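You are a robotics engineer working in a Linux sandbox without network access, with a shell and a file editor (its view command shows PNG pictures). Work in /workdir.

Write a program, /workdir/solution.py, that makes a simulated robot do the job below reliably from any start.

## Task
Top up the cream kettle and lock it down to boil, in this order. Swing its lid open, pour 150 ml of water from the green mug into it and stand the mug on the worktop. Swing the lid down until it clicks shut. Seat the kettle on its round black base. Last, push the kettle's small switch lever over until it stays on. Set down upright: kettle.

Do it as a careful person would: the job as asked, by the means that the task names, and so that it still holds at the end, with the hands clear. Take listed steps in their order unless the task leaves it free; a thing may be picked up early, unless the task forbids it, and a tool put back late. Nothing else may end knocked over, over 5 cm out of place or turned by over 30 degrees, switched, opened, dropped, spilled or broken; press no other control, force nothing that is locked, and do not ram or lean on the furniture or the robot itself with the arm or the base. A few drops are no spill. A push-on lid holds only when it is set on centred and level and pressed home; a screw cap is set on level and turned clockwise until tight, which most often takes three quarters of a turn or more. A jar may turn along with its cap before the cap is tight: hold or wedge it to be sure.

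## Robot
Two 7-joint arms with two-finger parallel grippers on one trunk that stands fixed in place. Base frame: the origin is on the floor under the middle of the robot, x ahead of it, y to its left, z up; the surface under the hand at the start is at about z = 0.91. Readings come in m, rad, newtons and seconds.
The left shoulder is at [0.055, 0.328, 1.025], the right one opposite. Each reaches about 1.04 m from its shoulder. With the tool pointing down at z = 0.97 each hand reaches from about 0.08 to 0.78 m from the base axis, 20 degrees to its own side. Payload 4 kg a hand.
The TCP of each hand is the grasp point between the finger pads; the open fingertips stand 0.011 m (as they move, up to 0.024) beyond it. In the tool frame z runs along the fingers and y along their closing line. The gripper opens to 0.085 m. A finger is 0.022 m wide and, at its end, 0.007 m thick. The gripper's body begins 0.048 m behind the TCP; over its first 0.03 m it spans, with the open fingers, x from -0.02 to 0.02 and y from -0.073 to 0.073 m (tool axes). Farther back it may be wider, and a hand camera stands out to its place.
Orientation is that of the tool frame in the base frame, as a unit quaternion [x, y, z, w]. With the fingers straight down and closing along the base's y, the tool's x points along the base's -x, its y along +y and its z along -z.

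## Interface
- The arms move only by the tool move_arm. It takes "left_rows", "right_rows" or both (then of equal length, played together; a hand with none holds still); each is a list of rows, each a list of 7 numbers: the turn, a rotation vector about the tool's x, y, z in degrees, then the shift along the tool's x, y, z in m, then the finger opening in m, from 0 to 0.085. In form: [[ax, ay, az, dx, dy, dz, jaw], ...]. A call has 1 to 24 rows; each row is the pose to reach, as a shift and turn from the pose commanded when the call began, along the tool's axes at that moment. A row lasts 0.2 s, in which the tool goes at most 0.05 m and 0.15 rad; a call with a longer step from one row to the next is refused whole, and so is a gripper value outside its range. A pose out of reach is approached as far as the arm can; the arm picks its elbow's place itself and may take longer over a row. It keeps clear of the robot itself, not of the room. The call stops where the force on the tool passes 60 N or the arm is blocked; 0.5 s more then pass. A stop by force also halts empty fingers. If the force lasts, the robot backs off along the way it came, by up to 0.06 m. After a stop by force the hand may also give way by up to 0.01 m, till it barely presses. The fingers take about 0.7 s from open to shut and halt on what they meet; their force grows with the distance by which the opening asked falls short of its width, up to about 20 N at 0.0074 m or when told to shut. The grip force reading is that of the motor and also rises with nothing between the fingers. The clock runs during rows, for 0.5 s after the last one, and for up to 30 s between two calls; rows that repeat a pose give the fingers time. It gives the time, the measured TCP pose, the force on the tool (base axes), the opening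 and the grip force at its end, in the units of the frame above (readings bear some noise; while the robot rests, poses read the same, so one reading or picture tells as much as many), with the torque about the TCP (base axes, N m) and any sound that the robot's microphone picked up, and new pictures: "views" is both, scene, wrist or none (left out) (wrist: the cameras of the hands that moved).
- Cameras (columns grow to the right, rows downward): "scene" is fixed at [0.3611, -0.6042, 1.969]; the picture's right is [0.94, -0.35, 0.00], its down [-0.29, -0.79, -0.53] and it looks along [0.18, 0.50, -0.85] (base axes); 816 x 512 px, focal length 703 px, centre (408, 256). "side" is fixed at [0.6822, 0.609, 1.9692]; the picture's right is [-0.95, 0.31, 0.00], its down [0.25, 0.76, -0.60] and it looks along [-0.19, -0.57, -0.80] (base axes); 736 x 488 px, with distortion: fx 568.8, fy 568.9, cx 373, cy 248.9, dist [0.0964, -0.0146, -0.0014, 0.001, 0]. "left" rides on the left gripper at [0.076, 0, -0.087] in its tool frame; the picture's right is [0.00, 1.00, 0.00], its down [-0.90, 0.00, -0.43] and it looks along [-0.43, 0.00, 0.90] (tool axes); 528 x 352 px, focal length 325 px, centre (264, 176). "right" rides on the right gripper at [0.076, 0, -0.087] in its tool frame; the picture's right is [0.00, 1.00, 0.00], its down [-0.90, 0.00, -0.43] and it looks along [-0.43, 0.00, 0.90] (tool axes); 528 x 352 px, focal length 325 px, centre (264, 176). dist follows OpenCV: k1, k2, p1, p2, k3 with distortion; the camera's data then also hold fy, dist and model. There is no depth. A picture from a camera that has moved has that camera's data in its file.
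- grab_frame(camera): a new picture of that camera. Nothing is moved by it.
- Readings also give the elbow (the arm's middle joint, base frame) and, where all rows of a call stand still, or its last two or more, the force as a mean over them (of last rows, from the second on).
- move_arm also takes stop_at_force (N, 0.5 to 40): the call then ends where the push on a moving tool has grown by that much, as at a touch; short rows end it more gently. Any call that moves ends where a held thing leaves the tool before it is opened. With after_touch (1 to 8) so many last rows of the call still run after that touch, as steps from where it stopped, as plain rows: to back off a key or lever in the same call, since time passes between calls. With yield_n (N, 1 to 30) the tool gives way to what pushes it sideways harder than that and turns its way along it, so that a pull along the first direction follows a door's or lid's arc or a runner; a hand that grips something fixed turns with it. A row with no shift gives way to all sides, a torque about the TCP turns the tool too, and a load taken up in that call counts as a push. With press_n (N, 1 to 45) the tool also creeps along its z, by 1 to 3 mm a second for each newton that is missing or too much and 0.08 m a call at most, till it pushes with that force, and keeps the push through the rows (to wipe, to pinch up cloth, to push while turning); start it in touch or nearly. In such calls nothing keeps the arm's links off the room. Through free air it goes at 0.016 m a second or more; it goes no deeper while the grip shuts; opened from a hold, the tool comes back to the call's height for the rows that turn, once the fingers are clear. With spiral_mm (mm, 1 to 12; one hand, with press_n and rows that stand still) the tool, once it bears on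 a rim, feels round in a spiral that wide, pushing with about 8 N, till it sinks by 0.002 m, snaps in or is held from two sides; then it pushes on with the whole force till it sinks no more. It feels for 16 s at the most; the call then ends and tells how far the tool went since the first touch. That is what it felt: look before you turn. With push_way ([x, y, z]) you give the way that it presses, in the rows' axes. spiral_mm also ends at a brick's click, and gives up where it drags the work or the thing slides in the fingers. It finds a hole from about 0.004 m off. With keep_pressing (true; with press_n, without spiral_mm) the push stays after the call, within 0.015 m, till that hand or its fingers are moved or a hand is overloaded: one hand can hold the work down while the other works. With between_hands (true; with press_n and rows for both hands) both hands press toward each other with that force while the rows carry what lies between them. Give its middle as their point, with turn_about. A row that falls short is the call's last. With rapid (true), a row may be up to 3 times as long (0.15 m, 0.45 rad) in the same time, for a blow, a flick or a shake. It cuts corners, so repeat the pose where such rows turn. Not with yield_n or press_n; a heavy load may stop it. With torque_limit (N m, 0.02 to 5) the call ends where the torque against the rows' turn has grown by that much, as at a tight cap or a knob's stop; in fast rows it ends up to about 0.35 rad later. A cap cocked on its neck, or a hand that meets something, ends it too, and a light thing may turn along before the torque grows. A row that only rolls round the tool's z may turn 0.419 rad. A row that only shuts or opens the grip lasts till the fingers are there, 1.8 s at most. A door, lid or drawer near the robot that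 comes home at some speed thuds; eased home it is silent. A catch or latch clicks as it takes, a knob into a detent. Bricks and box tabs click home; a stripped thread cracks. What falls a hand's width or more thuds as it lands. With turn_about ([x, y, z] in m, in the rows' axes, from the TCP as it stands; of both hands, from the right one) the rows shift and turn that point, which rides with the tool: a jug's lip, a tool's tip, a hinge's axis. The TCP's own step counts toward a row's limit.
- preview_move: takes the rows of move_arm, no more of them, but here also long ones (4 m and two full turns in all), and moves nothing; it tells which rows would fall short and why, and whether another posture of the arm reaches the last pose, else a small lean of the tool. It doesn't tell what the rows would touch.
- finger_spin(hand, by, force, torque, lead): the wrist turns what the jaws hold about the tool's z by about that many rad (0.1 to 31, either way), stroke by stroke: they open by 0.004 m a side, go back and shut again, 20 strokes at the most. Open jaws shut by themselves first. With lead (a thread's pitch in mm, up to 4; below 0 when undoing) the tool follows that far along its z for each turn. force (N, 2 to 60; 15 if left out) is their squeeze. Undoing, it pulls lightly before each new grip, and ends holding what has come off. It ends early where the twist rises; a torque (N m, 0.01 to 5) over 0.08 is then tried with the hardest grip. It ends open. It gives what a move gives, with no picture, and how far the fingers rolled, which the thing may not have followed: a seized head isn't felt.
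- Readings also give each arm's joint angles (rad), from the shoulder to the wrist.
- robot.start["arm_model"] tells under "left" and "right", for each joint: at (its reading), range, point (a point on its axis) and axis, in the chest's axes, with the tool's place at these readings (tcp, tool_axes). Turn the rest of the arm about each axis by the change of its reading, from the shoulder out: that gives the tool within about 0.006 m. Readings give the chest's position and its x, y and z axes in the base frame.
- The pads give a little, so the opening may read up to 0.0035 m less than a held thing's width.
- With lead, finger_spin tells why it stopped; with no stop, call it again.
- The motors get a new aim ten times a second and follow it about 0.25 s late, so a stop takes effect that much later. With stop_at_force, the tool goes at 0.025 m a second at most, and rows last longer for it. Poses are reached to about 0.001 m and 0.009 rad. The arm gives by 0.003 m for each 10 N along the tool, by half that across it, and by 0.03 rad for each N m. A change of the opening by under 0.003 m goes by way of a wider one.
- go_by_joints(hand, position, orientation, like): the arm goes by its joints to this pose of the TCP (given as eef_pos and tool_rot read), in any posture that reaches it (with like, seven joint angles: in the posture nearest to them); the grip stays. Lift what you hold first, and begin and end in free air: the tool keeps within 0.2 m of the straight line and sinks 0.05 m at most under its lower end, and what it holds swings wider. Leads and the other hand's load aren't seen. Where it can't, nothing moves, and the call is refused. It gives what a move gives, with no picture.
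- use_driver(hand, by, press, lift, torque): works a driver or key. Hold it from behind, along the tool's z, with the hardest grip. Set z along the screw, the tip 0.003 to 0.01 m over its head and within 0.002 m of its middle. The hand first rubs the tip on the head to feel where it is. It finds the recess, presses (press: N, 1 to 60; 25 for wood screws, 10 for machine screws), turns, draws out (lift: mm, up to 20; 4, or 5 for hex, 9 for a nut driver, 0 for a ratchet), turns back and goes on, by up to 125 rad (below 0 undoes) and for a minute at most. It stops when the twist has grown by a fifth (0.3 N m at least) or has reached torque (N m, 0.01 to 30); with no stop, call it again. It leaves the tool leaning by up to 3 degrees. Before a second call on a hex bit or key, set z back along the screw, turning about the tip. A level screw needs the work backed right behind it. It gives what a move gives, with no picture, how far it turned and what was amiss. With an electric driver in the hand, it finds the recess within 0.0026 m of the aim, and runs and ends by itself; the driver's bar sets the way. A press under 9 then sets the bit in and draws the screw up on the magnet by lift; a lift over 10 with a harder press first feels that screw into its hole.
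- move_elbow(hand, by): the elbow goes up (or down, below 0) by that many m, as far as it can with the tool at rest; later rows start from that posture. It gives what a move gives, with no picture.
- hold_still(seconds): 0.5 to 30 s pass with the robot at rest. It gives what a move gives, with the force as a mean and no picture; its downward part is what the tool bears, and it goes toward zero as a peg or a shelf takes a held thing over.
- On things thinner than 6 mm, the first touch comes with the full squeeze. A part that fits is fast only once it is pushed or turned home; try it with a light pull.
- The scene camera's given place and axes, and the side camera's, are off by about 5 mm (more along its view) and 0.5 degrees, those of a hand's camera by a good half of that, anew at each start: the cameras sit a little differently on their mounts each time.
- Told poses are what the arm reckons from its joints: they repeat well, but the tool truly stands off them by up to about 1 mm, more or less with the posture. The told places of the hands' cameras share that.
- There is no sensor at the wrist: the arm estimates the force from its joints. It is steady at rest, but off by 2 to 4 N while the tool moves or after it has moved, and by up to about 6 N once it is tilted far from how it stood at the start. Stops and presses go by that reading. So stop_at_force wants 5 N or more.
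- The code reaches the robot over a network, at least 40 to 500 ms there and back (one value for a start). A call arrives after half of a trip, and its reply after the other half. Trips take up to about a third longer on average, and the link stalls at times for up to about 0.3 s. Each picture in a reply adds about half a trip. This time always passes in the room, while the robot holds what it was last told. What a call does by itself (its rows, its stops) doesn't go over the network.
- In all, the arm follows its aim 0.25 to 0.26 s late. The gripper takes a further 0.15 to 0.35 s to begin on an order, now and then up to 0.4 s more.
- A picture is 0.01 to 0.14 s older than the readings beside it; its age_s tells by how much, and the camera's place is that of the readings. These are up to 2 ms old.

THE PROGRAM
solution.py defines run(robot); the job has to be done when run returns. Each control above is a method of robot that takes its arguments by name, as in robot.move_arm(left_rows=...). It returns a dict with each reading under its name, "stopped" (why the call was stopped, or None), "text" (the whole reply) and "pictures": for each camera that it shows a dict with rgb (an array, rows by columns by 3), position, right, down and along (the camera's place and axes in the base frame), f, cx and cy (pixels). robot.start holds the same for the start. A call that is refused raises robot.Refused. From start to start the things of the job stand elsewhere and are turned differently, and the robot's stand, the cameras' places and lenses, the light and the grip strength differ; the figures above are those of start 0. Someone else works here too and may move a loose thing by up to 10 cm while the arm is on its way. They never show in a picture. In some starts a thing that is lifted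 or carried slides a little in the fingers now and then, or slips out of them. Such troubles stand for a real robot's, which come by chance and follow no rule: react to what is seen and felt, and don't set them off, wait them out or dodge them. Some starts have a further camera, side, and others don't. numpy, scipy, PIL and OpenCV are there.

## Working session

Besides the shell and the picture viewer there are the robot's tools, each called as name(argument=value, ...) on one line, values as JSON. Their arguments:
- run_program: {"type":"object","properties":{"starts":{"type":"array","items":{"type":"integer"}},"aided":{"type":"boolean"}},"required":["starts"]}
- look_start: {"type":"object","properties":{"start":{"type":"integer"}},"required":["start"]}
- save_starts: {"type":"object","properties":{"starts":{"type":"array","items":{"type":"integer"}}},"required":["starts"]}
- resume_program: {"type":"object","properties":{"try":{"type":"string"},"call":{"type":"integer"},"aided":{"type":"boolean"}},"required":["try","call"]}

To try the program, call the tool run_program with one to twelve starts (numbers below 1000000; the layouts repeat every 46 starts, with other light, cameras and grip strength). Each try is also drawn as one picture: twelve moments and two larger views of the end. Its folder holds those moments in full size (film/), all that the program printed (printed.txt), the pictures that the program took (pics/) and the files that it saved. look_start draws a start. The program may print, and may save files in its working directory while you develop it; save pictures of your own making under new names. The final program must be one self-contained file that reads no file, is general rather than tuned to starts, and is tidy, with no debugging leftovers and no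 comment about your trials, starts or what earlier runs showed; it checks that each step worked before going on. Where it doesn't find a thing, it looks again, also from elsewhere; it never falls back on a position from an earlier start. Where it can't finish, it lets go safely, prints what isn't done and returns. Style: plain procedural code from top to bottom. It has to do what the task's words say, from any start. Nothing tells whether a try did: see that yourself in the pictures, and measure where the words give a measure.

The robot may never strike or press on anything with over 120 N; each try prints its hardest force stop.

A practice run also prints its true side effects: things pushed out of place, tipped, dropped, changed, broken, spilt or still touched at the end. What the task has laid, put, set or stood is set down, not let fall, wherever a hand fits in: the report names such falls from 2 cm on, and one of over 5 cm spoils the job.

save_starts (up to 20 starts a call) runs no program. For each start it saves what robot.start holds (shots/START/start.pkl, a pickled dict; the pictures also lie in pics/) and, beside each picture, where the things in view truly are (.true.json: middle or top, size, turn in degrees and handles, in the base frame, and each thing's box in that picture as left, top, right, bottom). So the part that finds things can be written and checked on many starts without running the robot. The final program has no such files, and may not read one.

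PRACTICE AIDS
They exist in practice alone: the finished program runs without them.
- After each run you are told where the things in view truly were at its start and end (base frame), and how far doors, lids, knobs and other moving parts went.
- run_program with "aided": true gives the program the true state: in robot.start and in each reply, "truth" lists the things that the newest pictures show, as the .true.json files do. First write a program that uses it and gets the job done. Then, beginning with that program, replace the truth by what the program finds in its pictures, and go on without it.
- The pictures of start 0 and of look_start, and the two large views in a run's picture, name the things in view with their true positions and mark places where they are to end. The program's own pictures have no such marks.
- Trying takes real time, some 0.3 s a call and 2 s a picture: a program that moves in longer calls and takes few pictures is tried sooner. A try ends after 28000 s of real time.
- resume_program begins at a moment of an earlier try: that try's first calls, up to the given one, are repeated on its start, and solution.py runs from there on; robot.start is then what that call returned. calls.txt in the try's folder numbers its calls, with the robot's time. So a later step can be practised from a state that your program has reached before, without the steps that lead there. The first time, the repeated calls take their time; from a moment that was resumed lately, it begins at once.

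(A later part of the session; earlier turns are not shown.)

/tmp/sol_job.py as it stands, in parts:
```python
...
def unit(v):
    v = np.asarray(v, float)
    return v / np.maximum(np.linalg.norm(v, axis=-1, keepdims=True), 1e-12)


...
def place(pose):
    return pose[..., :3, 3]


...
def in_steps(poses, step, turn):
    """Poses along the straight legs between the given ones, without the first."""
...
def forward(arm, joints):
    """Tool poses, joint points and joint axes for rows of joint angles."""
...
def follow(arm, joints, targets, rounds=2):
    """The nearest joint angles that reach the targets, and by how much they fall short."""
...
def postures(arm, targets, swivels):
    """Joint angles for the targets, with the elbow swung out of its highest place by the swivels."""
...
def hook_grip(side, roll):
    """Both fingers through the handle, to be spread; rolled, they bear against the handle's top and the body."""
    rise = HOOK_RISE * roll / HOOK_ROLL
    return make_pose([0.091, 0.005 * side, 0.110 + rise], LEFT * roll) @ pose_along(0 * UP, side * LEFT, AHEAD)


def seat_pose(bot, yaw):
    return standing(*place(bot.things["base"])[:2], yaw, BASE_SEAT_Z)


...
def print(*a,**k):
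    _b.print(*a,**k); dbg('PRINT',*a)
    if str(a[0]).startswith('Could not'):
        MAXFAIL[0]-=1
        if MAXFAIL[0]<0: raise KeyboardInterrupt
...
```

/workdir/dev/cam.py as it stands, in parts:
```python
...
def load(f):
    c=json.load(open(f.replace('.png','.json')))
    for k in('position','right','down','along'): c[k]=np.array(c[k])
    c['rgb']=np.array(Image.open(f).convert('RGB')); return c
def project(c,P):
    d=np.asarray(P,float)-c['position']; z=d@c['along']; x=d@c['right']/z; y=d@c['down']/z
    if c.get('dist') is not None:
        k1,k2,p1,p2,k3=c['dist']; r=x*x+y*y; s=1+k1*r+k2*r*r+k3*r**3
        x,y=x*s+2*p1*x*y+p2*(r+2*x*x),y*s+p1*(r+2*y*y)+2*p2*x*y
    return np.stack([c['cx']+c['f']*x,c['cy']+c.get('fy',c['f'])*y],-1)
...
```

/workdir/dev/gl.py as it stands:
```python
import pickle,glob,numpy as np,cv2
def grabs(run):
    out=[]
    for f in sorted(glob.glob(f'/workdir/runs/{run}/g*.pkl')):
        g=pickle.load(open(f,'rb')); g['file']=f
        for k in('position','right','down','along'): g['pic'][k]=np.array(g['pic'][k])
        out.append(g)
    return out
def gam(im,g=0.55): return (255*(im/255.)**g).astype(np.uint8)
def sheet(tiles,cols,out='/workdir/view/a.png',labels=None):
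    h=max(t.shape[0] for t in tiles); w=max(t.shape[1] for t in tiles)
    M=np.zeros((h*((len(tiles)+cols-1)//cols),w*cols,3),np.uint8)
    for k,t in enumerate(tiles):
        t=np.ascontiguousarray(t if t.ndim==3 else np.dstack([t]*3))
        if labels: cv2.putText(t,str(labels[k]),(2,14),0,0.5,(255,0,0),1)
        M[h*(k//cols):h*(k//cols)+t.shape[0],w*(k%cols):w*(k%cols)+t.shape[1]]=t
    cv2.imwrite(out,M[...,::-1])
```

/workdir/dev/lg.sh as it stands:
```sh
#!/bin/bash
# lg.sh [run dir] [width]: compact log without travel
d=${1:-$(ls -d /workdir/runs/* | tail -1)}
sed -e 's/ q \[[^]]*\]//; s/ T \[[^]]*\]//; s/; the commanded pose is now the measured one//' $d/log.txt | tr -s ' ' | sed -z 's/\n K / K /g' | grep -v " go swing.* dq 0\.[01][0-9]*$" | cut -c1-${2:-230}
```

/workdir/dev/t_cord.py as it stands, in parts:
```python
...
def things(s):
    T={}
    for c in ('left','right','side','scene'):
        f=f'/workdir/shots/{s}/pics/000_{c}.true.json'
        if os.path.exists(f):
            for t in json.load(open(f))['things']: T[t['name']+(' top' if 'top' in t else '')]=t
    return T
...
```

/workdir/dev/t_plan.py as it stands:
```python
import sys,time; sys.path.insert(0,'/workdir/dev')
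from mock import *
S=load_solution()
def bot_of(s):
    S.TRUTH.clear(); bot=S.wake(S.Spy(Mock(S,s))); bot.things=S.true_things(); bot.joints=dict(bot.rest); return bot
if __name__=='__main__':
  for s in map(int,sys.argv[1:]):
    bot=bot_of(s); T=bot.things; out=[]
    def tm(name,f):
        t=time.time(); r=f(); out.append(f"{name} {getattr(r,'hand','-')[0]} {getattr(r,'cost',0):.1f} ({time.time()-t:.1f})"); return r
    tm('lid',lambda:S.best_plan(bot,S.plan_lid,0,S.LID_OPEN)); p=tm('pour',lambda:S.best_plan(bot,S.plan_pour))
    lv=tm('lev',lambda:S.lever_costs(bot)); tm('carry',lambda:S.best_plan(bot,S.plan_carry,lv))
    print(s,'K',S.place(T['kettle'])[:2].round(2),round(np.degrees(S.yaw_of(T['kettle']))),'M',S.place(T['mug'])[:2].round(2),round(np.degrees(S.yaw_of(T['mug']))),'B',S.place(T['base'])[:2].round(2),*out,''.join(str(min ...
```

```bash
cd /workdir; for s in 2 13 3 10 12 18; do dev/lg.sh runs/021_start$s 150 | sed -e "s/{'name': 'kettle base', 'top'://; s/'size.*'yaw'//; s/ w 0.0 [0-9.]*//" | sed -z 's/\n \[/ B[/g' | grep -v "set_jaw\|pause" | cut -c1-170; done; python3 - <<'P'
import sys; sys.path.insert(0,'/workdir/dev')
from gl import *
T=[];L=[]
for s in [2,13,3,10,12,18]:
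    G=grabs(f'021_start{s}')
    for i in range(5):
        if i<len(G): T.append(cv2.resize(gam(G[i]['pic']['rgb']),None,fx=0.58,fy=0.58,interpolation=cv2.INTER_AREA)); L.append(f'{s} {i}')
sheet(T,5,labels=L)
P
```

```text
[0.6042 0.0653 0.91 ]
3.0022007734535467
 #4 13.0 (30) mo l [0.7629, 0.0808, 0.9638] F [-0.1, 1.4, -1.7]
 #5 15.1 (36) mo feel l [0.7632, 0.0812, 0.9528] F [-0.3, 0.7, 1.3]
 #6 17.9 (48) mo l [0.6895, 0.0784, 0.9526] F [1.7, 0.8, 9.3] B[0.728, 0.126, 0.926], : -162.0}
 #8 20.4 (61) mo l [0.6275, 0.0881, 0.9528] F [3.1, -2.2, 8.6] B[0.683, 0.117, 0.926], : 175.0}
 #10 22.4 (71) mo l [0.5843, 0.0925, 0.9527] F [4.1, -1.0, 7.9] B[0.645, 0.106, 0.926], : 160.0}
 #12 24.4 (81) mo l [0.5444, 0.0812, 0.9527] F [4.0, 2.2, 7.1] B[0.608, 0.083, 0.926], : 149.0}
 #14 27.0 (90) mo l [0.5406, 0.08, 1.0473] F [-1.3, 0.6, -1.4]
 #15 28.2 (95) mo l [0.5418, 0.0796, 1.1269] F [-1.4, 0.4, -2.6] w 0.085 0.2
[0.5344 0.0268 0.91 ]
2.441875795214023
 #4 11.8 (24) mo l [0.6881, 0.0403, 0.9631] F [0.0, -0.2, -0.6]
 #5 14.1 (29) mo feel l [0.6888, 0.04, 0.9517] F [1.0, -1.6, 1.4]
 #6 16.9 (41) mo l [0.6182, 0.0642, 0.9518] F [5.2, -2.2, 7.9] B[0.607, 0.008, 0.926], : -29.0}
 #8 20.2 (55) mo l [0.5491, 0.0549, 0.9518] F [4.4, -0.2, 7.4] B[0.574, 0.004, 0.926], : 4.0}
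 #10 22.9 (67) mo l [0.5086, 0.0364, 0.9519] F [5.2, 0.7, 8.1] B[0.55, -0.003, 0.926], : 23.0}
 #12 25.3 (78) mo l [0.478, 0.032, 0.9518] F [5.2, -0.3, 10.4] B[0.529, 0.005, 0.926], : 37.0}
 #14 28.5 (89) mo l [0.4771, 0.0326, 1.0484] F [1.2, -0.8, -0.8]
 #15 30.0 (93) mo l [0.4779, 0.0328, 1.1282] F [-0.2, 0.4, -2.2] w 0.0846 0.0
[0.6523 0.1804 0.91 ]
2.8931033640742942
 #4 13.1 (30) mo l [0.8327, 0.1897, 0.9632] F [-0.5, -0.9, -1.7]
 #5 15.2 (36) mo feel l [0.8326, 0.1898, 0.9519] F [-0.5, -0.5, 1.7]
 #6 18.0 (49) mo l [0.7558, 0.1962, 0.9519] F [1.8, -1.4, 7.7] B[0.797, 0.243, 0.927], : 163.0}
 #8 20.7 (64) mo l [0.6914, 0.2096, 0.9518] F [3.7, -1.3, 8.1] B[0.745, 0.242, 0.926], : 146.0}
 #10 23.0 (76) mo l [0.6437, 0.2156, 0.9519] F [4.0, -1.1, 7.3] B[0.705, 0.234, 0.926], : 132.0}
 #12 25.3 (87) mo l [0.5965, 0.2055, 0.9516] F [3.7, -0.3, 8.6] B[0.661, 0.21, 0.926], : 119.0}
 #14 28.0 (96) mo l [0.5923, 0.2053, 1.0473] F [-0.4, 0.7, -0.5]
 #15 29.4 (99) mo l [0.5939, 0.2055, 1.1276] F [-0.5, 0.9, 0.1] w 0.0851 0.6
[0.5606 0.2498 0.91 ]
2.8180028971747304
 #4 12.8 (27) mo l [0.7577, 0.2742, 0.9632] F [-4.4, -1.6, -2.1]
 #5 15.3 (33) mo feel l [0.7577, 0.2748, 0.9517] F [-3.1, 0.0, 0.4]
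 #6 18.5 (46) mo l [0.6926, 0.3135, 0.9515] F [1.4, -1.4, 11.0] B[0.65, 0.27, 0.927], : -10.0}
 #8 22.4 (64) mo l [0.6076, 0.3138, 0.9517] F [1.0, -1.5, 10.0] B[0.598, 0.256, 0.926], : 25.0}
 #10 25.9 (78) mo l [0.5492, 0.2904, 0.9516] F [2.4, 0.0, 7.2] B[0.564, 0.235, 0.926], : 49.0}
 #12 28.9 (92) mo l [0.5114, 0.2759, 0.9516] F [3.1, -1.5, 8.6] B[0.547, 0.23, 0.926], : 67.0}
 #14 32.4 (103) mo l [0.5074, 0.2785, 1.048] F [-2.8, 1.4, -1.3]
 #15 34.1 (107) mo l [0.5079, 0.278, 1.128] F [-2.1, -0.6, -1.8] w 0.0851 0.0
[0.6922 0.1935 0.91 ]
3.211466538188057
 #4 10.3 (26) mo l [0.8756, 0.1012, 0.9615] F [-0.8, 0.7, 2.1]
 #5 12.2 (32) mo feel l [0.8756, 0.1003, 0.9511] F [0.7, 1.0, 4.6]
 #6 15.2 (46) mo l [0.7933, 0.1344, 0.9509] F [0.8, -0.8, 8.6] B[0.851, 0.165, 0.926], : -143.0}
 #8 18.0 (60) mo l [0.7293, 0.1783, 0.9509] F [2.4, -1.3, 7.3] B[0.801, 0.174, 0.927], : -175.0}
 #10 20.3 (73) mo l [0.6818, 0.2105, 0.9509] F [2.1, -0.8, 7.9] B[0.751, 0.182, 0.926], : 164.0}
 #12 22.5 (84) mo l [0.6324, 0.2286, 0.9508] F [1.9, -2.0, 9.5] B[0.694, 0.182, 0.926], : 147.0}
 #14 25.0 (93) mo l [0.6306, 0.2282, 1.0471] F [0.7, 0.4, 1.9]
 #15 26.1 (97) mo l [0.6317, 0.2279, 1.1279] F [-0.2, 1.7, 2.5] w 0.0819 0.1
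[0.6077 0.2178 0.91 ]
3.7922351733047828
 #4 14.3 (32) mo l [0.8575, 0.0963, 0.9613] F [0.1, 1.1, -0.6]
 #5 16.3 (36) mo feel l [0.8577, 0.0961, 0.9505] F [1.0, 1.7, 0.6]
 #6 19.9 (53) mo l [0.7798, 0.1683, 0.9504] F [2.7, -0.8, 9.0] B[0.741, 0.135, 0.926], : 23.0}
 #8 23.6 (70) mo l [0.6817, 0.2094, 0.9509] F [4.2, 0.0, 8.9] B[0.673, 0.154, 0.926], : 59.0}
 #10 26.5 (85) mo l [0.6067, 0.2265, 0.9508] F [3.9, -0.3, 9.8] B[0.618, 0.168, 0.926], : 78.0}
 #12 29.1 (97) mo l [0.5487, 0.2517, 0.9508] F [4.9, -1.0, 7.6] B[0.574, 0.195, 0.926], : 91.0}
 #14 31.6 (107) mo l [0.5484, 0.2533, 1.0467] F [1.1, -0.2, -1.6]
 #15 33.0 (110) mo l [0.5488, 0.2524, 1.1269] F [1.5, 0.0, -1.5] w 0.0852 0.1
```

View /workdir/view/a.png

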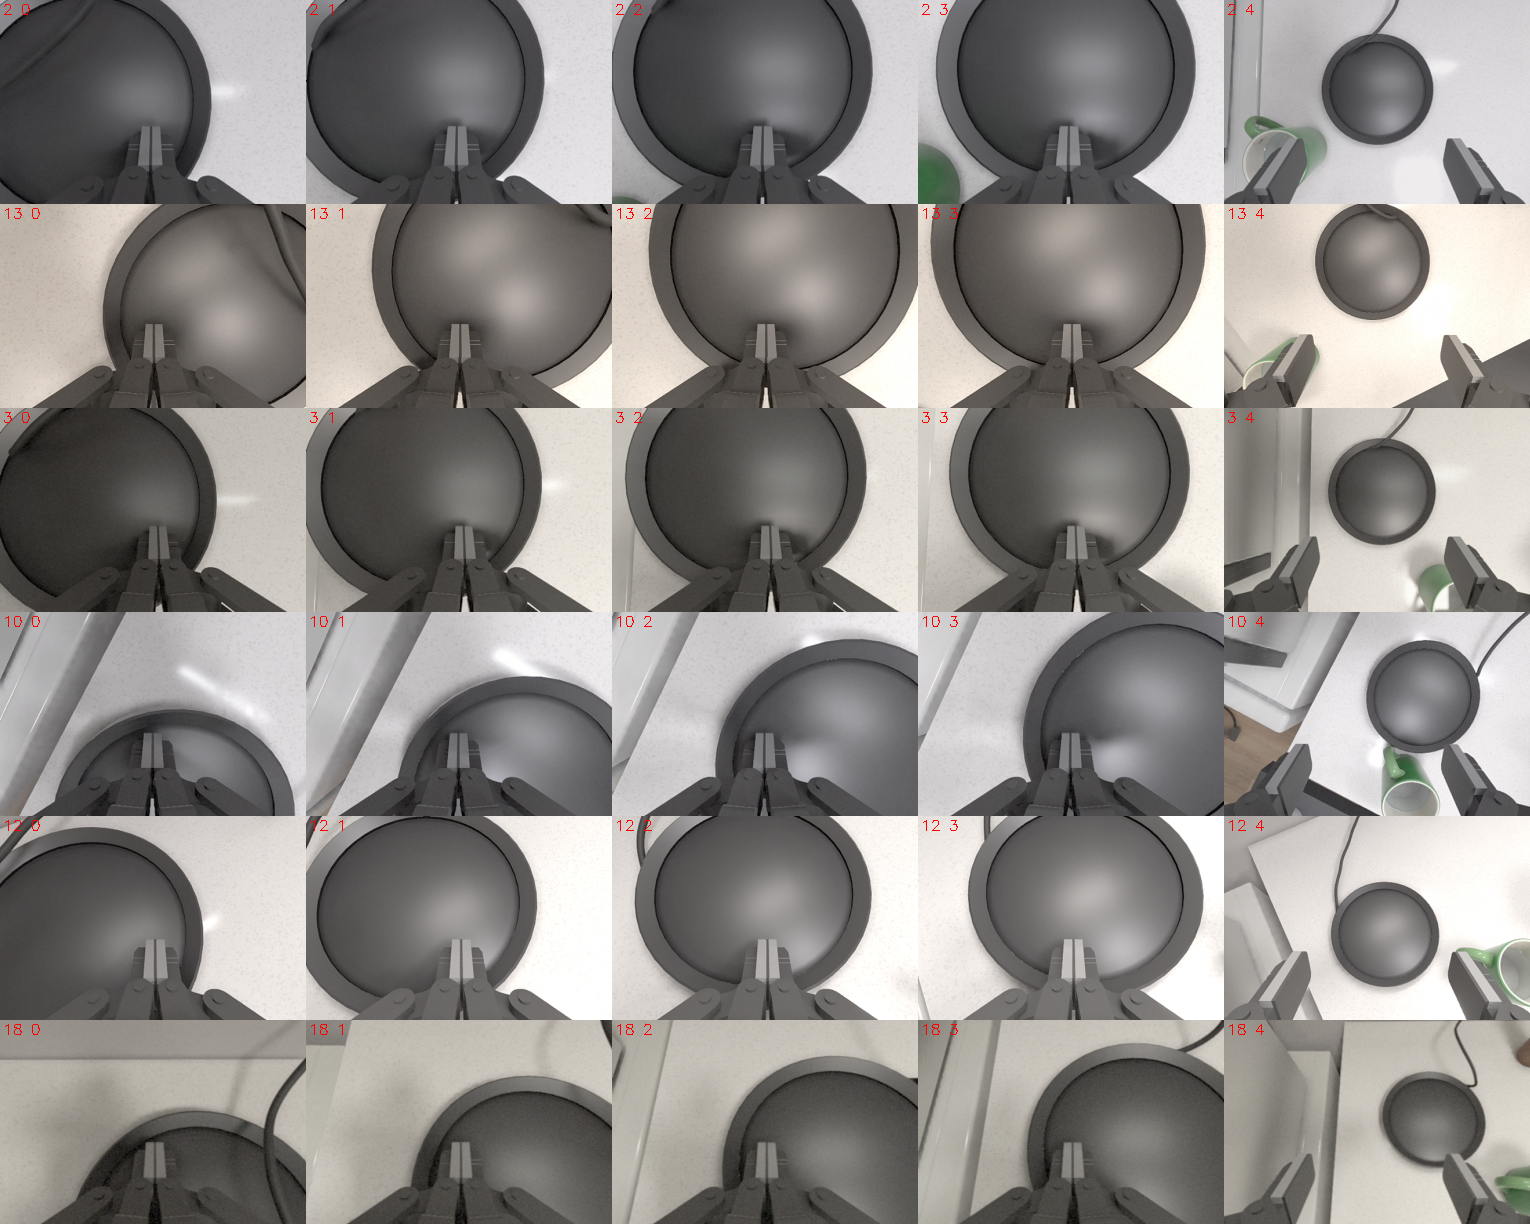

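```bash
cd /workdir; cat dev/mock.py | head -50; cat > dev/t_s2.py <<'P'
from t_plan import *
def strain(arm,load,grip,sw,mass=1.5):
    n=len(sw); T=np.tile(load@grip,(n,1,1))
    q,miss=S.follow(arm,S.postures(arm,T,sw),T,3)
    tools,points,axes=S.forward(arm,q)
    out=[]
    for j,w in ((1,[1.98,1.96,1.08,mass]),(2,[0,1.96,1.08,mass]),(3,[0,1.96,1.08,mass]),(4,[0,0,1.08,mass]),(5,[0,0,1.08,mass])):
        lev=np.stack([points[:,3],points[:,5],S.place(tools),np.tile(S.place(load),(n,1))],-1)-points[:,j,:,None]
        out.append(np.abs((np.cross(lev@w,9.81*S.UP)*axes[:,j]).sum(1)))
    return np.array(out).T,miss,points[:,3,2]
for s in [13,10,23,7,27,2,32,33,18,3,12,4,25]:
    bot=bot_of(s); res=[]
    for sw in (0,30,50,70):
        best=(99,)
        for hand in S.HANDS:
          for yaw in np.radians(np.arange(0,360,10)):
            for side in(-1,1):
                seat=S.seat_pose(bot,yaw); t,miss,ez=strain(bot.arm[hand],seat,S.hook_grip(side,0),np.radians([-sw,sw]))
                for k in range(2):
                    if miss[k]<0.002 and t[k,0]<best[0]: best=(t[k,0],hand[0],round(np.degrees(yaw)),side,t[k,1:].round(1).tolist())
        res.append(f"{best[0]/34.8:.2f} {best[1:]}" if sw in(0,70) else f"{best[0]/34.8:.2f}")
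    print(s,S.place(bot.things['base'])[:2],*res,sep=' | ')
P
cd dev; python3 t_s2.py
```

```text
import sys,pickle,json,os,importlib.util,numpy as np
from scipy.spatial.transform import Rotation
sys.path.insert(0,'/workdir/dev')
def load_solution(path=os.environ.get('SOL','/workdir/solution.py')):
    os.makedirs('/tmp/mock',exist_ok=True); os.chdir('/tmp/mock')
    sp=importlib.util.spec_from_file_location('sol',path); m=importlib.util.module_from_spec(sp); sp.loader.exec_module(m); return m
def start_of(s):
    d=pickle.load(open(f'/workdir/shots/{s}/start.pkl','rb')); d['truth']=[]
    for c in['left','right','side','scene']: d['truth']+=json.load(open(f'/workdir/shots/{s}/pics/000_{c}.true.json'))['things']
    return d
class Mock:
    class Refused(Exception): pass
    def __init__(s,S,start):
        s.S=S; s.start=start_of(start); s.arm={h:S.read_arm(s.start,h) for h in S.HANDS}
        s.q={h:np.array(s.start[h+'_joint angles']) for h in S.HANDS}; s.w={h:0.085 for h in S.HANDS}; s.t=0
    def reply(s,text=''):
        r=dict(stopped=None,text=text,t=round(s.t,1),pictures={})
        for h in s.S.HANDS:
            T=s.S.forward(s.arm[h],s.q[h])[0][0]
            r.update({h+'_eef_pos':T[:3,3].round(4).tolist(),h+'_tool_rot':Rotation.from_matrix(T[:3,:3]).as_quat().tolist(),h+'_joint angles':s.q[h].tolist(),h+'_gripper_width':s.w[h],h+'_ft_force':[0,0,0],h+'_wrist_torque':[0,0,0],h+'_finger_force':0})
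        return r
    def move_arm(s,**k):
        text=''
        for h in s.S.HANDS:
            if h+'_rows' in k:
                T0=s.S.forward(s.arm[h],s.q[h])[0][0]
                for row in k[h+'_rows']:
                    q,miss=s.S.follow(s.arm[h],s.q[h][None],T0@s.S.make_pose(row[3:6],np.radians(row[:3])),4); s.q[h]=q[0]; s.w[h]=row[6]; s.t+=0.2
                    if miss[0]>0.003 or (np.abs(q[0])>3.05).any(): text='out of reach'
        return s.reply(text)
    def go_by_joints(s,hand,like,**k): s.q[hand]=np.array(like); s.t+=3; return s.reply()
    def hold_still(s,**k): return s.reply()
    def grab_frame(s,camera): return dict(stopped=None,text='',pictures={camera:s.start['pictures'][camera]})
if __name__=='__main__':
    S=load_solution()
    for st in sys.argv[1:]:
        try: S.TRUTH.clear(); S.run(Mock(S,int(st))); print(st,'ok',end='; ')
        except AssertionError as e: print(st,'no',e,end='; ')
def resumed(S,run,call):
    import re
    m=Mock(S,int(run.split('start')[1].split('_')[0])%46)
    for l in open(f'/workdir/runs/{run}/log.txt'):
        g=re.match(r' +#(\d+) .*? ([lr]) \[.* w ([\d.]+) .* q (\[[^]]*\])',l)
        if g and int(g[1])<=call: h={'l':'left','r':'right'}[g[2]]; m.q[h]=np.array(eval(g[4])); m.w[h]=float(g[3])
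    m.start.update({k:v for k,v in m.reply().items() if k!='pictures'}); return m
def why(S,arm,q,path,solids,balls):
    """follow a path from q; report the worst clearance, miss and joint slack"""
    q=q[None].copy(); worst=(1,); miss=0; slack=(9,)
    for n,T in enumerate([path[0]]+S.in_steps(path,0.05,0.25)):
        q,m=S.follow(arm,q,T,3); miss=max(miss,m[0]); t,p,a=S.forward(arm,q)
13 | [0.642 0.   ] | 0.82 ('r', 150, -1, [3.2, 10.6, 1.2, 7.6]) | 0.69 | 0.61 | 0.57 ('l', 100, -1, [18.9, 4.5, 2.8, 6.6])
10 | [0.695 0.26 ] | 0.77 ('l', 230, 1, [3.6, 9.3, 1.2, 7.6]) | 0.64 | 0.56 | 0.53 ('l', 130, -1, [18.7, 4.0, 1.3, 7.8])
23 | [0.717 0.192] | 0.82 ('l', 220, 1, [4.2, 10.2, 1.9, 7.4]) | 0.69 | 0.61 | 0.58 ('l', 120, -1, [19.1, 4.5, 2.1, 7.3])
7 | [0.702 0.124] | 0.83 ('l', 220, 1, [3.4, 10.7, 1.4, 7.6]) | 0.70 | 0.62 | 0.58 ('l', 120, -1, [19.5, 4.3, 0.5, 7.4])
27 | [0.729 0.155] | 0.85 ('l', 220, 1, [3.9, 11.1, 1.8, 7.4]) | 0.73 | 0.65 | 0.61 ('l', 120, -1, [19.7, 4.5, 1.2, 7.8])
2 | [0.772 0.141] | 0.92 ('l', 220, 1, [3.9, 12.6, 2.2, 7.2]) | 0.80 | 0.73 | 0.69 ('l', 120, -1, [20.3, 4.9, 0.6, 7.4])
32 | [0.78  0.102] | 0.95 ('l', 220, 1, [3.6, 13.3, 2.1, 7.3]) | 0.83 | 0.76 | 0.72 ('l', 110, -1, [20.1, 5.3, 2.2, 7.1])
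33 | [0.799 0.271] | 0.93 ('l', 230, 1, [4.0, 12.7, 2.3, 7.2]) | 0.81 | 0.74 | 0.70 ('l', 130, -1, [20.4, 4.9, 0.6, 7.4])
18 | [0.808 0.084] | 0.99 ('l', 220, 1, [3.6, 14.3, 2.3, 7.1]) | 0.89 | 0.82 | 0.78 ('l', 110, -1, [20.4, 5.6, 1.6, 7.7])
3 | [0.856 0.246] | 1.01 ('l', 230, 1, [3.9, 14.5, 2.6, 6.9]) | 0.92 | 0.85 | 0.80 ('l', 120, -1, [20.3, 5.7, 2.0, 7.4])
12 | [0.903 0.153] | 1.10 ('l', 230, 1, [3.2, 16.6, 2.2, 6.9]) | 1.03 | 0.97 | 0.93 ('l', 110, -1, [19.7, 6.3, 2.0, 7.2])
4 | [0.826 0.058] | 1.03 ('l', 220, 1, [3.4, 15.1, 2.3, 7.1]) | 0.94 | 0.87 | 0.83 ('l', 110, -1, [20.5, 5.6, 0.9, 7.6])
25 | [0.909 0.084] | 1.14 ('l', 100, -1, [1.9, 17.3, 2.1, 6.9]) | 1.07 | 1.01 | 0.98 ('l', 110, -1, [19.6, 6.3, 0.5, 7.0])
```

```bash
cd /workdir/dev; cat > t_sw.py <<'P'
from t_plan import *
import re
def swivel(arm,q):
    t,p,a=S.forward(arm,q); sh,el,wr=p[0,1],p[0,3],p[0,5]; al=S.unit(wr-sh); ac=S.unit(np.cross(S.UP,al)); up=np.cross(al,ac)
    return np.degrees(np.arctan2(-(el-sh)@ac,(el-sh)@up))
if __name__=='__main__':
 for run in sys.argv[1:]:
  bot=bot_of(int(run.split('start')[1])%46); pred={}
  for l in open(f'/workdir/runs/{run}/log.txt'):
    g=re.match(r' +#(\d+) \S+ \S+ (\w\w) (\S+) ([lr]) \[.* q (\[[^]]*\])',l)
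    if not g: continue
    h={'l':'left','r':'right'}[g[4]]; q=np.array(eval(g[5])); arm=bot.arm[h]; T=S.forward(arm,q)[0][0]
    if g[2]=='mo' and h in pred:
        p=pred[h][None].copy()
        for X in S.in_steps([S.forward(arm,p)[0][0],T],0.02,0.1): p,_=S.follow(arm,p,X,3)
        pred[h]=p[0]
    else: pred[h]=q
    print(g[1],g[2],g[4],round(swivel(arm,q)),round(swivel(arm,pred[h])),end=' | ')
  print()
P
python3 t_sw.py 018_start13 021_start18 012_start13 013_start13
```

```text
1 mo l -63 -63 | 2 go l -4 -4 | 3 go l 0 0 | 5 mo l 1 1 | 7 mo l 2 2 | 8 mo l 2 2 | 9 mo l 3 3 | 10 mo l 9 9 | 11 mo l 9 9 | 12 mo l 7 7 | 13 mo l 7 7 | 14 mo l 5 5 | 16 go l 5 5 | 17 go l -19 -19 | 18 go l -61 -61 | 19 mo r 63 63 | 20 go r 0 0 | 22 mo r -2 -2 | 24 mo r -3 -3 | 25 mo r -4 -4 | 26 mo r 0 0 | 28 go r 63 63 | 
1 mo l -57 -57 | 2 go l -18 -18 | 3 go l -2 -2 | 5 mo l 3 2 | 16 ho l -6 -6 | 
1 go l -56 -56 | 2 go l -64 -64 | 3 go r -1 -1 | 4 go r 63 63 | 9 mo r 63 63 | 10 go r 0 0 | 11 go r 2 2 | 13 mo r 3 2 | 15 mo r 3 2 | 16 mo r 3 2 | 18 mo r 3 2 | 19 mo r -27 -29 | 20 mo r -28 -29 | 21 mo r -28 -29 | 23 mo r -27 -29 | 24 mo r -27 -29 | 25 mo r -27 -29 | 26 mo r -27 -30 | 27 go r 64 64 | 32 mo r 64 64 | 33 go r 6 6 | 34 go r 30 30 | 36 mo r 24 25 | 38 mo r 24 25 | 39 mo r 24 25 | 40 mo r 54 55 | 41 mo r 57 58 | 42 mo r 57 58 | 43 mo r 58 59 | 45 go r 29 29 | 46 go r 4 4 | 47 go r 63 63 | 52 mo r 63 63 | 53 go r 1 1 | 54 go r -1 -1 | 56 mo r -1 -2 | 58 mo r -3 -3 | 59 mo r -3 -3 | 61 mo r 0 0 | 66 mo r -5 -6 | 67 mo r -9 -9 | 68 ho r -9 -9 | 70 mo r -9 -9 | 71 ho r -9 -9 | 73 mo r -9 -9 | 74 ho r -9 -9 | 76 mo r -9 -9 | 77 ho r -9 -9 | 79 mo r -9 -9 | 80 mo r -3 -2 | 81 mo r 1 0 | 82 mo r -2 -2 | 84 mo r -3 -3 | 85 mo r -3 -3 | 86 mo r -3 -3 | 87 mo r -1 -1 | 88 go r 1 1 | 89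 go r 63 63 | 94 mo r 63 63 | 95 go r 1 1 | 96 go r 0 0 | 98 mo r -1 -1 | 100 mo r -2 -2 | 101 mo r -2 -2 | 103 mo r 0 1 | 108 mo r -5 -5 | 109 mo r -8 -8 | 110 ho r -8 -8 | 112 mo r -8 -8 | 113 ho r -8 -8 | 115 mo r -8 -8 | 116 ho r -8 -8 | 118 mo r -8 -8 | 119 ho r -8 -8 | 121 mo r -8 -8 | 122 mo r -3 -2 | 123 mo r -1 0 | 124 mo r -3 -2 | 126 mo r -3 -2 | 127 mo r -3 -2 | 128 mo r -3 -2 | 129 mo r -1 0 | 130 go r 17 17 | 131 go r 63 63 | 136 mo r 63 63 | 137 go r 1 1 | 138 go r 0 0 | 140 mo r -2 -2 | 142 mo r -2 -3 | 143 mo r -2 -3 | 145 mo r 0 0 | 150 mo r -5 -5 | 151 mo r -8 -8 | 152 ho r -8 -8 | 154 mo r -8 -8 | 155 ho r -8 -8 | 157 mo r -8 -8 | 158 ho r -8 -8 | 160 mo r -8 -8 | 161 ho r -8 -8 | 163 mo r -8 -8 | 164 mo r -3 -2 | 165 mo r 1 0 | 166 mo r -3 -3 | 168 mo r -3 -3 | 169 mo r -3 -3 | 170 mo r -3 -3 | 171 mo r -1 0 | 172 go r 17 17 | 173 go r 63 63 | 178 mo r 63 63 | 179 go r 0 0 | 180 go r -1 -1 | 182 mo r -1 -2 | 184 mo r -3 -3 | 185 mo r -3 -3 | 187 mo r 0 0 | 192 mo r -5 -6 | 193 mo r -9 -9 | 194 ho r -9 -9 | 196 mo r -9 -9 | 197 ho r -9 -9 | 199 mo r -9 -9 | 200 ho r -9 -9 | 202 mo r -9 -9 | 203 ho r -9 -9 | 205 mo r -9 -9 | 206 mo r -3 -3 | 207 mo r 1 0 | 208 mo r -3 -3 | 210 mo r -3 -3 | 211 mo r -2 -3 | 212 mo r -2 -3 | 213 mo r 0 -1 | 214 go r 17 17 | 215 go r 63 63 | 220 mo r 63 63 | 221 go r 1 1 | 222 go r 0 0 | 224 mo r -1 0 | 226 mo r -3 -2 | 227 mo r -3 -2 | 229 mo r -1 1 | 234 mo r -5 -5 | 235 mo r -9 -8 | 236 ho r -9 -9 | 238 mo r -9 -9 | 239 ho r -9 -9 | 241 mo r -9 -9 | 242 ho r -9 -9 | 244 mo r -9 -9 | 245 ho r -9 -9 | 247 mo r -9 -9 | 248 mo r -2 -3 | 249 mo r 1 0 | 250 mo r -2 -3 | 252 mo r -2 -3 | 253 mo r -2 -3 | 254 mo r -2 -3 | 255 mo r 0 -1 | 256 go r 16 16 | 257 go r 63 63 | 262 mo r 63 63 | 263 go r 1 1 | 264 go r 0 0 | 266 mo r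 -1 -1 | 268 mo r -3 -3 | 269 mo r -3 -3 | 271 mo r 0 0 | 276 mo r -5 -5 | 277 mo r -8 -9 | 278 ho r -8 -8 | 280 mo r -8 -8 | 281 ho r -8 -8 | 283 mo r -8 -8 | 284 ho r -8 -8 | 286 mo r -8 -8 | 287 ho r -8 -8 | 289 mo r -8 -8 | 290 mo r -2 -2 | 291 mo r 0 1 | 292 mo r -3 -2 | 294 mo r -3 -2 | 295 mo r -3 -2 | 296 mo r -3 -2 | 297 mo r -1 0 | 298 go r 16 16 | 299 go r 63 63 | 304 mo r 63 63 | 305 go r 0 0 | 306 go r 0 0 | 308 mo r -2 -2 | 310 mo r -2 -3 | 311 mo r -2 -3 | 313 mo r 0 0 | 318 mo r -5 -5 | 319 mo r -8 -8 | 320 ho r -8 -8 | 322 mo r -8 -8 | 323 ho r -8 -8 | 325 mo r -8 -8 | 326 ho r -8 -8 | 328 mo r -8 -8 | 329 ho r -8 -8 | 331 mo r -8 -8 | 332 mo r -3 -2 | 333 mo r 1 0 | 334 mo r -3 -3 | 336 mo r -3 -2 | 337 mo r -3 -3 | 338 mo r -3 -3 | 339 mo r -1 0 | 340 go r 16 16 | 341 go r 63 63 | 346 mo r 63 63 | 347 go r 1 1 | 348 go r 0 0 | 350 mo r -1 -1 | 352 mo r -3 -2 | 353 mo r -3 -2 | 355 mo r -1 1 | 360 mo r -5 -5 | 361 mo r -9 -8 | 362 ho r -9 -9 | 364 mo r -9 -9 | 365 ho r -9 -9 | 367 mo r -9 -9 | 368 ho r -9 -9 | 370 mo r -9 -9 | 371 ho r -9 -9 | 373 mo r -9 -9 | 374 mo r -2 -3 | 375 mo r 1 0 | 376 mo r -2 -3 | 378 mo r -2 -3 | 379 mo r -2 -3 | 380 mo r -2 -3 | 381 mo r 0 -1 | 382 go r 16 16 | 383 go r 63 63 | 
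1 mo r 63 63 | 2 go r -4 -4 | 3 go r 58 58 | 5 mo r 57 58 | 7 mo r 56 57 | 8 mo r 56 57 | 9 mo r 19 19 | 10 mo r 18 19 | 11 mo r 18 19 | 12 mo r 21 23 | 14 go r 63 63 | 15 mo l -64 -64 | 16 go l 0 0 | 18 mo l 0 0 | 19 go l -2 -2 | 20 go l -3 -3 | 21 go l 0 0 | 23 mo l 0 1 | 25 mo l 1 1 | 26 mo l 1 1 | 27 mo l 2 2 | 28 mo l 3 2 | 29 mo l 2 1 | 30 mo l 2 1 | 31 mo l 0 0 | 32 go l -10 -10 | 33 go l -6 -6 | 34 go l -63 -63 | 35 mo l -63 -63 | 36 go l 3 3 | 37 go l -2 -2 | 38 go l -1 -1 | 40 mo l 0 0 | 42 mo l 0 0 | 43 mo l 0 0 | 44 mo l 2 1 | 45 mo l 2 2 | 46 mo l 1 0 | 47 mo l 1 0 | 48 mo l 0 -1 | 49 go l -11 -11 | 50 go l -6 -6 | 51 go l -63 -63 | 
```

```bash
cd /workdir; cat dev/level.py; python3 - <<'P'
import pickle
d=pickle.load(open('shots/0/start.pkl','rb'))
for c,p in d['pictures'].items(): print(c,{k:(v if k!='rgb' else (v.shape,v.dtype)) for k,v in p.items()})
P
ls runs/012_start13/pics | grep png | head -24 | tr '\n' ' '; ls runs/010*/pics runs/011*/pics | grep png | tr '\n' ' '
```

```text
import sys; sys.path.insert(0,'/workdir/dev')
import numpy as np, cv2
from cam import *
from scipy import ndimage
from scipy.optimize import least_squares
from scipy.spatial.transform import Rotation
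def samp(im,uv): return ndimage.map_coordinates(im,[uv[...,1]-0.5,uv[...,0]-0.5],order=1,mode='constant',cval=np.nan)
A=np.radians(np.arange(0,360,4))
def ring(p,r,z):
    R=Rotation.from_rotvec([p[3],p[4],0]); return p[:3]+R.apply(np.c_[r*np.cos(A),r*np.sin(A),z+0*A])
def torus_edge(c,p,side,R0=0.037,t=0.002):
    P=ring(p,R0,-t); T=np.roll(P,-1,0)-np.roll(P,1,0); n=np.cross(T,P-c['position']); n/=np.linalg.norm(n,axis=1)[:,None]
    return P-side*t*n
def normals(uv):
    t=np.roll(uv,-1,0)-np.roll(uv,1,0); n=np.c_[t[:,1],-t[:,0]]; n/=np.linalg.norm(n,axis=1)[:,None]
    return n*np.sign(((uv-uv.mean(0))*n).sum())
def find(im,uv,n,w,sign):
    s=np.arange(-w,w+.01,0.25); v=samp(im,uv[:,None]+s[None,:,None]*n[:,None]); g=sign*np.gradient(v,axis=1)
    ok=np.isfinite(g).all(1); i=np.nan_to_num(g).argmax(1); return uv+s[i][:,None]*n,ok
def fit(c,top=None,verbose=False,rin=0.035):
    rgb=cv2.GaussianBlur(c['rgb'].astype(np.float32),(0,0),0.8); L=np.log(rgb[...,0]+10)
    if top is None: top=c['position']+0.095*(c['along']+0.2*c['down'])
    p=np.r_[top,0,0]
    for w in(25,15,8,4,3,2):
        if w>4:
            uv=project(c,ring(p,0.037,0)); n=normals(uv); s=np.arange(-w,w+.01,0.5); v=samp(L,uv[:,None]+s[None,:,None]*n[:,None])
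            g=np.minimum(v-samp(L,uv[:,None]+(s-8)[None,:,None]*n[:,None]),v-samp(L,uv[:,None]+(s+8)[None,:,None]*n[:,None])); ok=np.isfinite(g).all(1); q=uv+s[np.nan_to_num(g).argmax(1)][:,None]*n
            f=lambda x: np.r_[((project(c,ring(x,0.037,0))-q)*n).sum(1)[ok],x[3:]*30]
        else:
            data=[]
            for side in(-1,1):
                uv=project(c,torus_edge(c,p,side) if side<0 else ring(p,0.0382,-0.0004)); n=normals(uv); q,ok=find(L,uv,n,w,-side); data.append((side,q,n,ok))
            f=lambda x: np.concatenate([((project(c,torus_edge(c,x,side) if side<0 else ring(x,0.0382,-0.0004))-q)*n).sum(1)[ok] for side,q,n,ok in data])
        r=least_squares(f,p,loss='cauchy',f_scale=max(0.5,w/5),x_scale=[1e-3]*3+[.03]*2); p=r.x
    ax=Rotation.from_rotvec([p[3],p[4],0]).apply([0,0,1])
    def water(r,z):
        P=ring(p,r,z); return P-np.outer((P[:,2]-P[:,2].mean())/ax[2],ax)
    def vis(P):
        d=P-c['position']; X=c['position']+d*(((p[:3]-c['position'])@ax)/(d@ax))[:,None]; return np.linalg.norm(X-p[:3],axis=1)<0.032
    zs=np.arange(-0.088,-0.01,0.0002); sc=[]
    for z in zs:
        a,b=water(rin,z+0.0006),water(rin,z-0.0006); v=vis(b); d=(samp(L,project(c,a))-samp(L,project(c,b)))[v]; sc.append(np.nanmean(np.clip(d,-.2,.2)) if v.sum()>8 else 0)
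    z=zs[np.nanargmax(sc)]; x=np.array([rin,z])
    for w in(4,3,2):
        uv=project(c,water(*x)); n=normals(uv); q,ok=find(L,uv,n,w,1); ok&=vis(water(*x))
        r2=least_squares(lambda x:((project(c,water(*x))-q)*n).sum(1)[ok],x,loss='cauchy',f_scale=0.5,x_scale=1e-3); x=r2.x
    im=cv2.resize(c['rgb'],None,fx=2,fy=2,interpolation=cv2.INTER_CUBIC)
    for P,col in((torus_edge(c,p,-1),(255,0,0)),(torus_edge(c,p,1),(255,0,255)),(water(rin,z),(0,0,255)),(ring(p,rin,-0.089),(255,255,0))):
        for u in project(c,P)*2: cv2.circle(im,(int(u[0]),int(u[1])),1,col,-1)
    return p,z,x,np.median(abs(r.fun)),np.median(abs(r2.fun)),im
if __name__=='__main__':
    np.set_printoptions(suppress=True,precision=4); z0=None
    for f in sys.argv[1:]:
        c=load(f); p,z,x,e,e2,im=fit(c); z0=z if z0 is None else z0
        print(f[-12:],p[:3],np.degrees(p[3:]).round(1),'level',round(0.095+z,4),'free r,z',x+[0,0.095],'res',round(e,2),round(e2,2),'poured',round((z0-z)*np.pi*0.035**2*1e6,1))
        Image.fromarray(im).save('/workdir/view/lv_'+f.split('/')[-1])
scene {'position': array([ 0.3611, -0.6042,  1.969 ]), 'right': array([ 0.9382, -0.3462,  0.    ]), 'down': array([-0.293 , -0.7942, -0.5324]), 'along': array([ 0.1843,  0.4995, -0.8465]), 'f': 703.4, 'cx': 408.0, 'cy': 256.0, 'age_s': 0.088, 'rgb': ((512, 816, 3), dtype('uint8'))}
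right {'position': array([ 0.299 , -0.3359,  1.2163]), 'right': array([-1.e-03,  1.e+00, -5.e-04]), 'down': array([0.9025, 0.0012, 0.4306]), 'along': array([ 0.4306, -0.    , -0.9025]), 'f': 325.2, 'cx': 264.0, 'cy': 176.0, 'age_s': 0.092, 'rgb': ((352, 528, 3), dtype('uint8'))}
left {'position': array([0.2968, 0.335 , 1.2157]), 'right': array([5.e-04, 1.e+00, 9.e-04]), 'down': array([ 9.016e-01, -9.000e-04,  4.325e-01]), 'along': array([ 4.325e-01,  7.000e-04, -9.016e-01]), 'f': 325.2, 'cx': 264.0, 'cy': 176.0, 'age_s': 0.088, 'rgb': ((352, 528, 3), dtype('uint8'))}
side {'position': array([0.6822, 0.609 , 1.9692]), 'right': array([-0.9503,  0.3113,  0.    ]), 'down': array([ 0.2481,  0.7573, -0.6041]), 'along': array([-0.188 , -0.5741, -0.7969]), 'f': 568.8, 'cx': 373.0, 'cy': 248.9, 'fy': 568.9, 'dist': array([ 0.0964, -0.0146, -0.0014,  0.001 ,  0.    ]), 'model': 'radial', 'age_s': 0.091, 'rgb': ((488, 736, 3), dtype('uint8'))}
000_left.png 000_right.png 000_scene.png 000_side.png 008_scene.png 009_right.png 010_left.png 011_side.png 017_right.png 019_right.png 024_right.png 030_right.png 038_scene.png 039_right.png 040_left.png 041_side.png 047_right.png 049_right.png 059_right.png 064_scene.png 065_right.png 066_left.png 067_side.png 072_right.png 000_left.png 000_right.png 000_scene.png 000_side.png 025_left.png 026_left.png 029_left.png 030_left.png 030_scene.png 031_left.png 031_scene.png 032_left.png 032_scene.png 039_left.png 040_left.png 040_scene.png 047_left.png 048_left.png 048_scene.png 054_left.png 055_left.png 055_scene.png 061_left.png 062_left.png 062_scene.png 068_left.png 069_left.png 069_scene.png 075_left.png 076_left.png 076_scene.png 082_left.png 087_left.png 031_left.png 031_scene.png 037_left.png 041_right.png 042_left.png 043_right.png 047_left.png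 048_scene.png 
```

```bash
cd /workdir; python3 - <<'P'
import sys; sys.path.insert(0,'/workdir/dev')
from gl import *
import cam
# mean picture of the open fingers over all saved starts, with the nominal pad edges
ims=[]
for s in range(36):
    d=pickle.load(open(f'shots/{s}/start.pkl','rb'))
    for h in('left','right'):
        p=d['pictures'][h]; k=p['f']/325/3
        M=np.array([[k,0,p['cx']-0.5-(264*3-0.5)*k],[0,k,p['cy']-0.5+0.5*k+30*3*k]])
        ims.append(cv2.warpAffine(p['rgb'],M,(528*3,146*3),flags=cv2.INTER_CUBIC|cv2.WARP_INVERSE_MAP))
m=gam(np.median(ims,0)); one=gam(ims[2])
c=dict(position=np.array([0.076,0,-0.087]),right=np.array([0,1.,0]),down=np.array([-0.9025,0,-0.4306]),along=np.array([-0.4306,0,0.9025]),f=975,cx=264*3,cy=-90)
for im in (m,one):
  for sg in(-1,1):
    for x in(-0.011,0.011):
      for y in(0.0425,0.0495):
        for z in(0.011,-0.0265):
            u,v=cam.project(c,[x,sg*y,z]); cv2.circle(im,(int(u),int(v)),2,(255,0,0),-1)
sheet([m,one],1)
P
```

```text
(no output)
```

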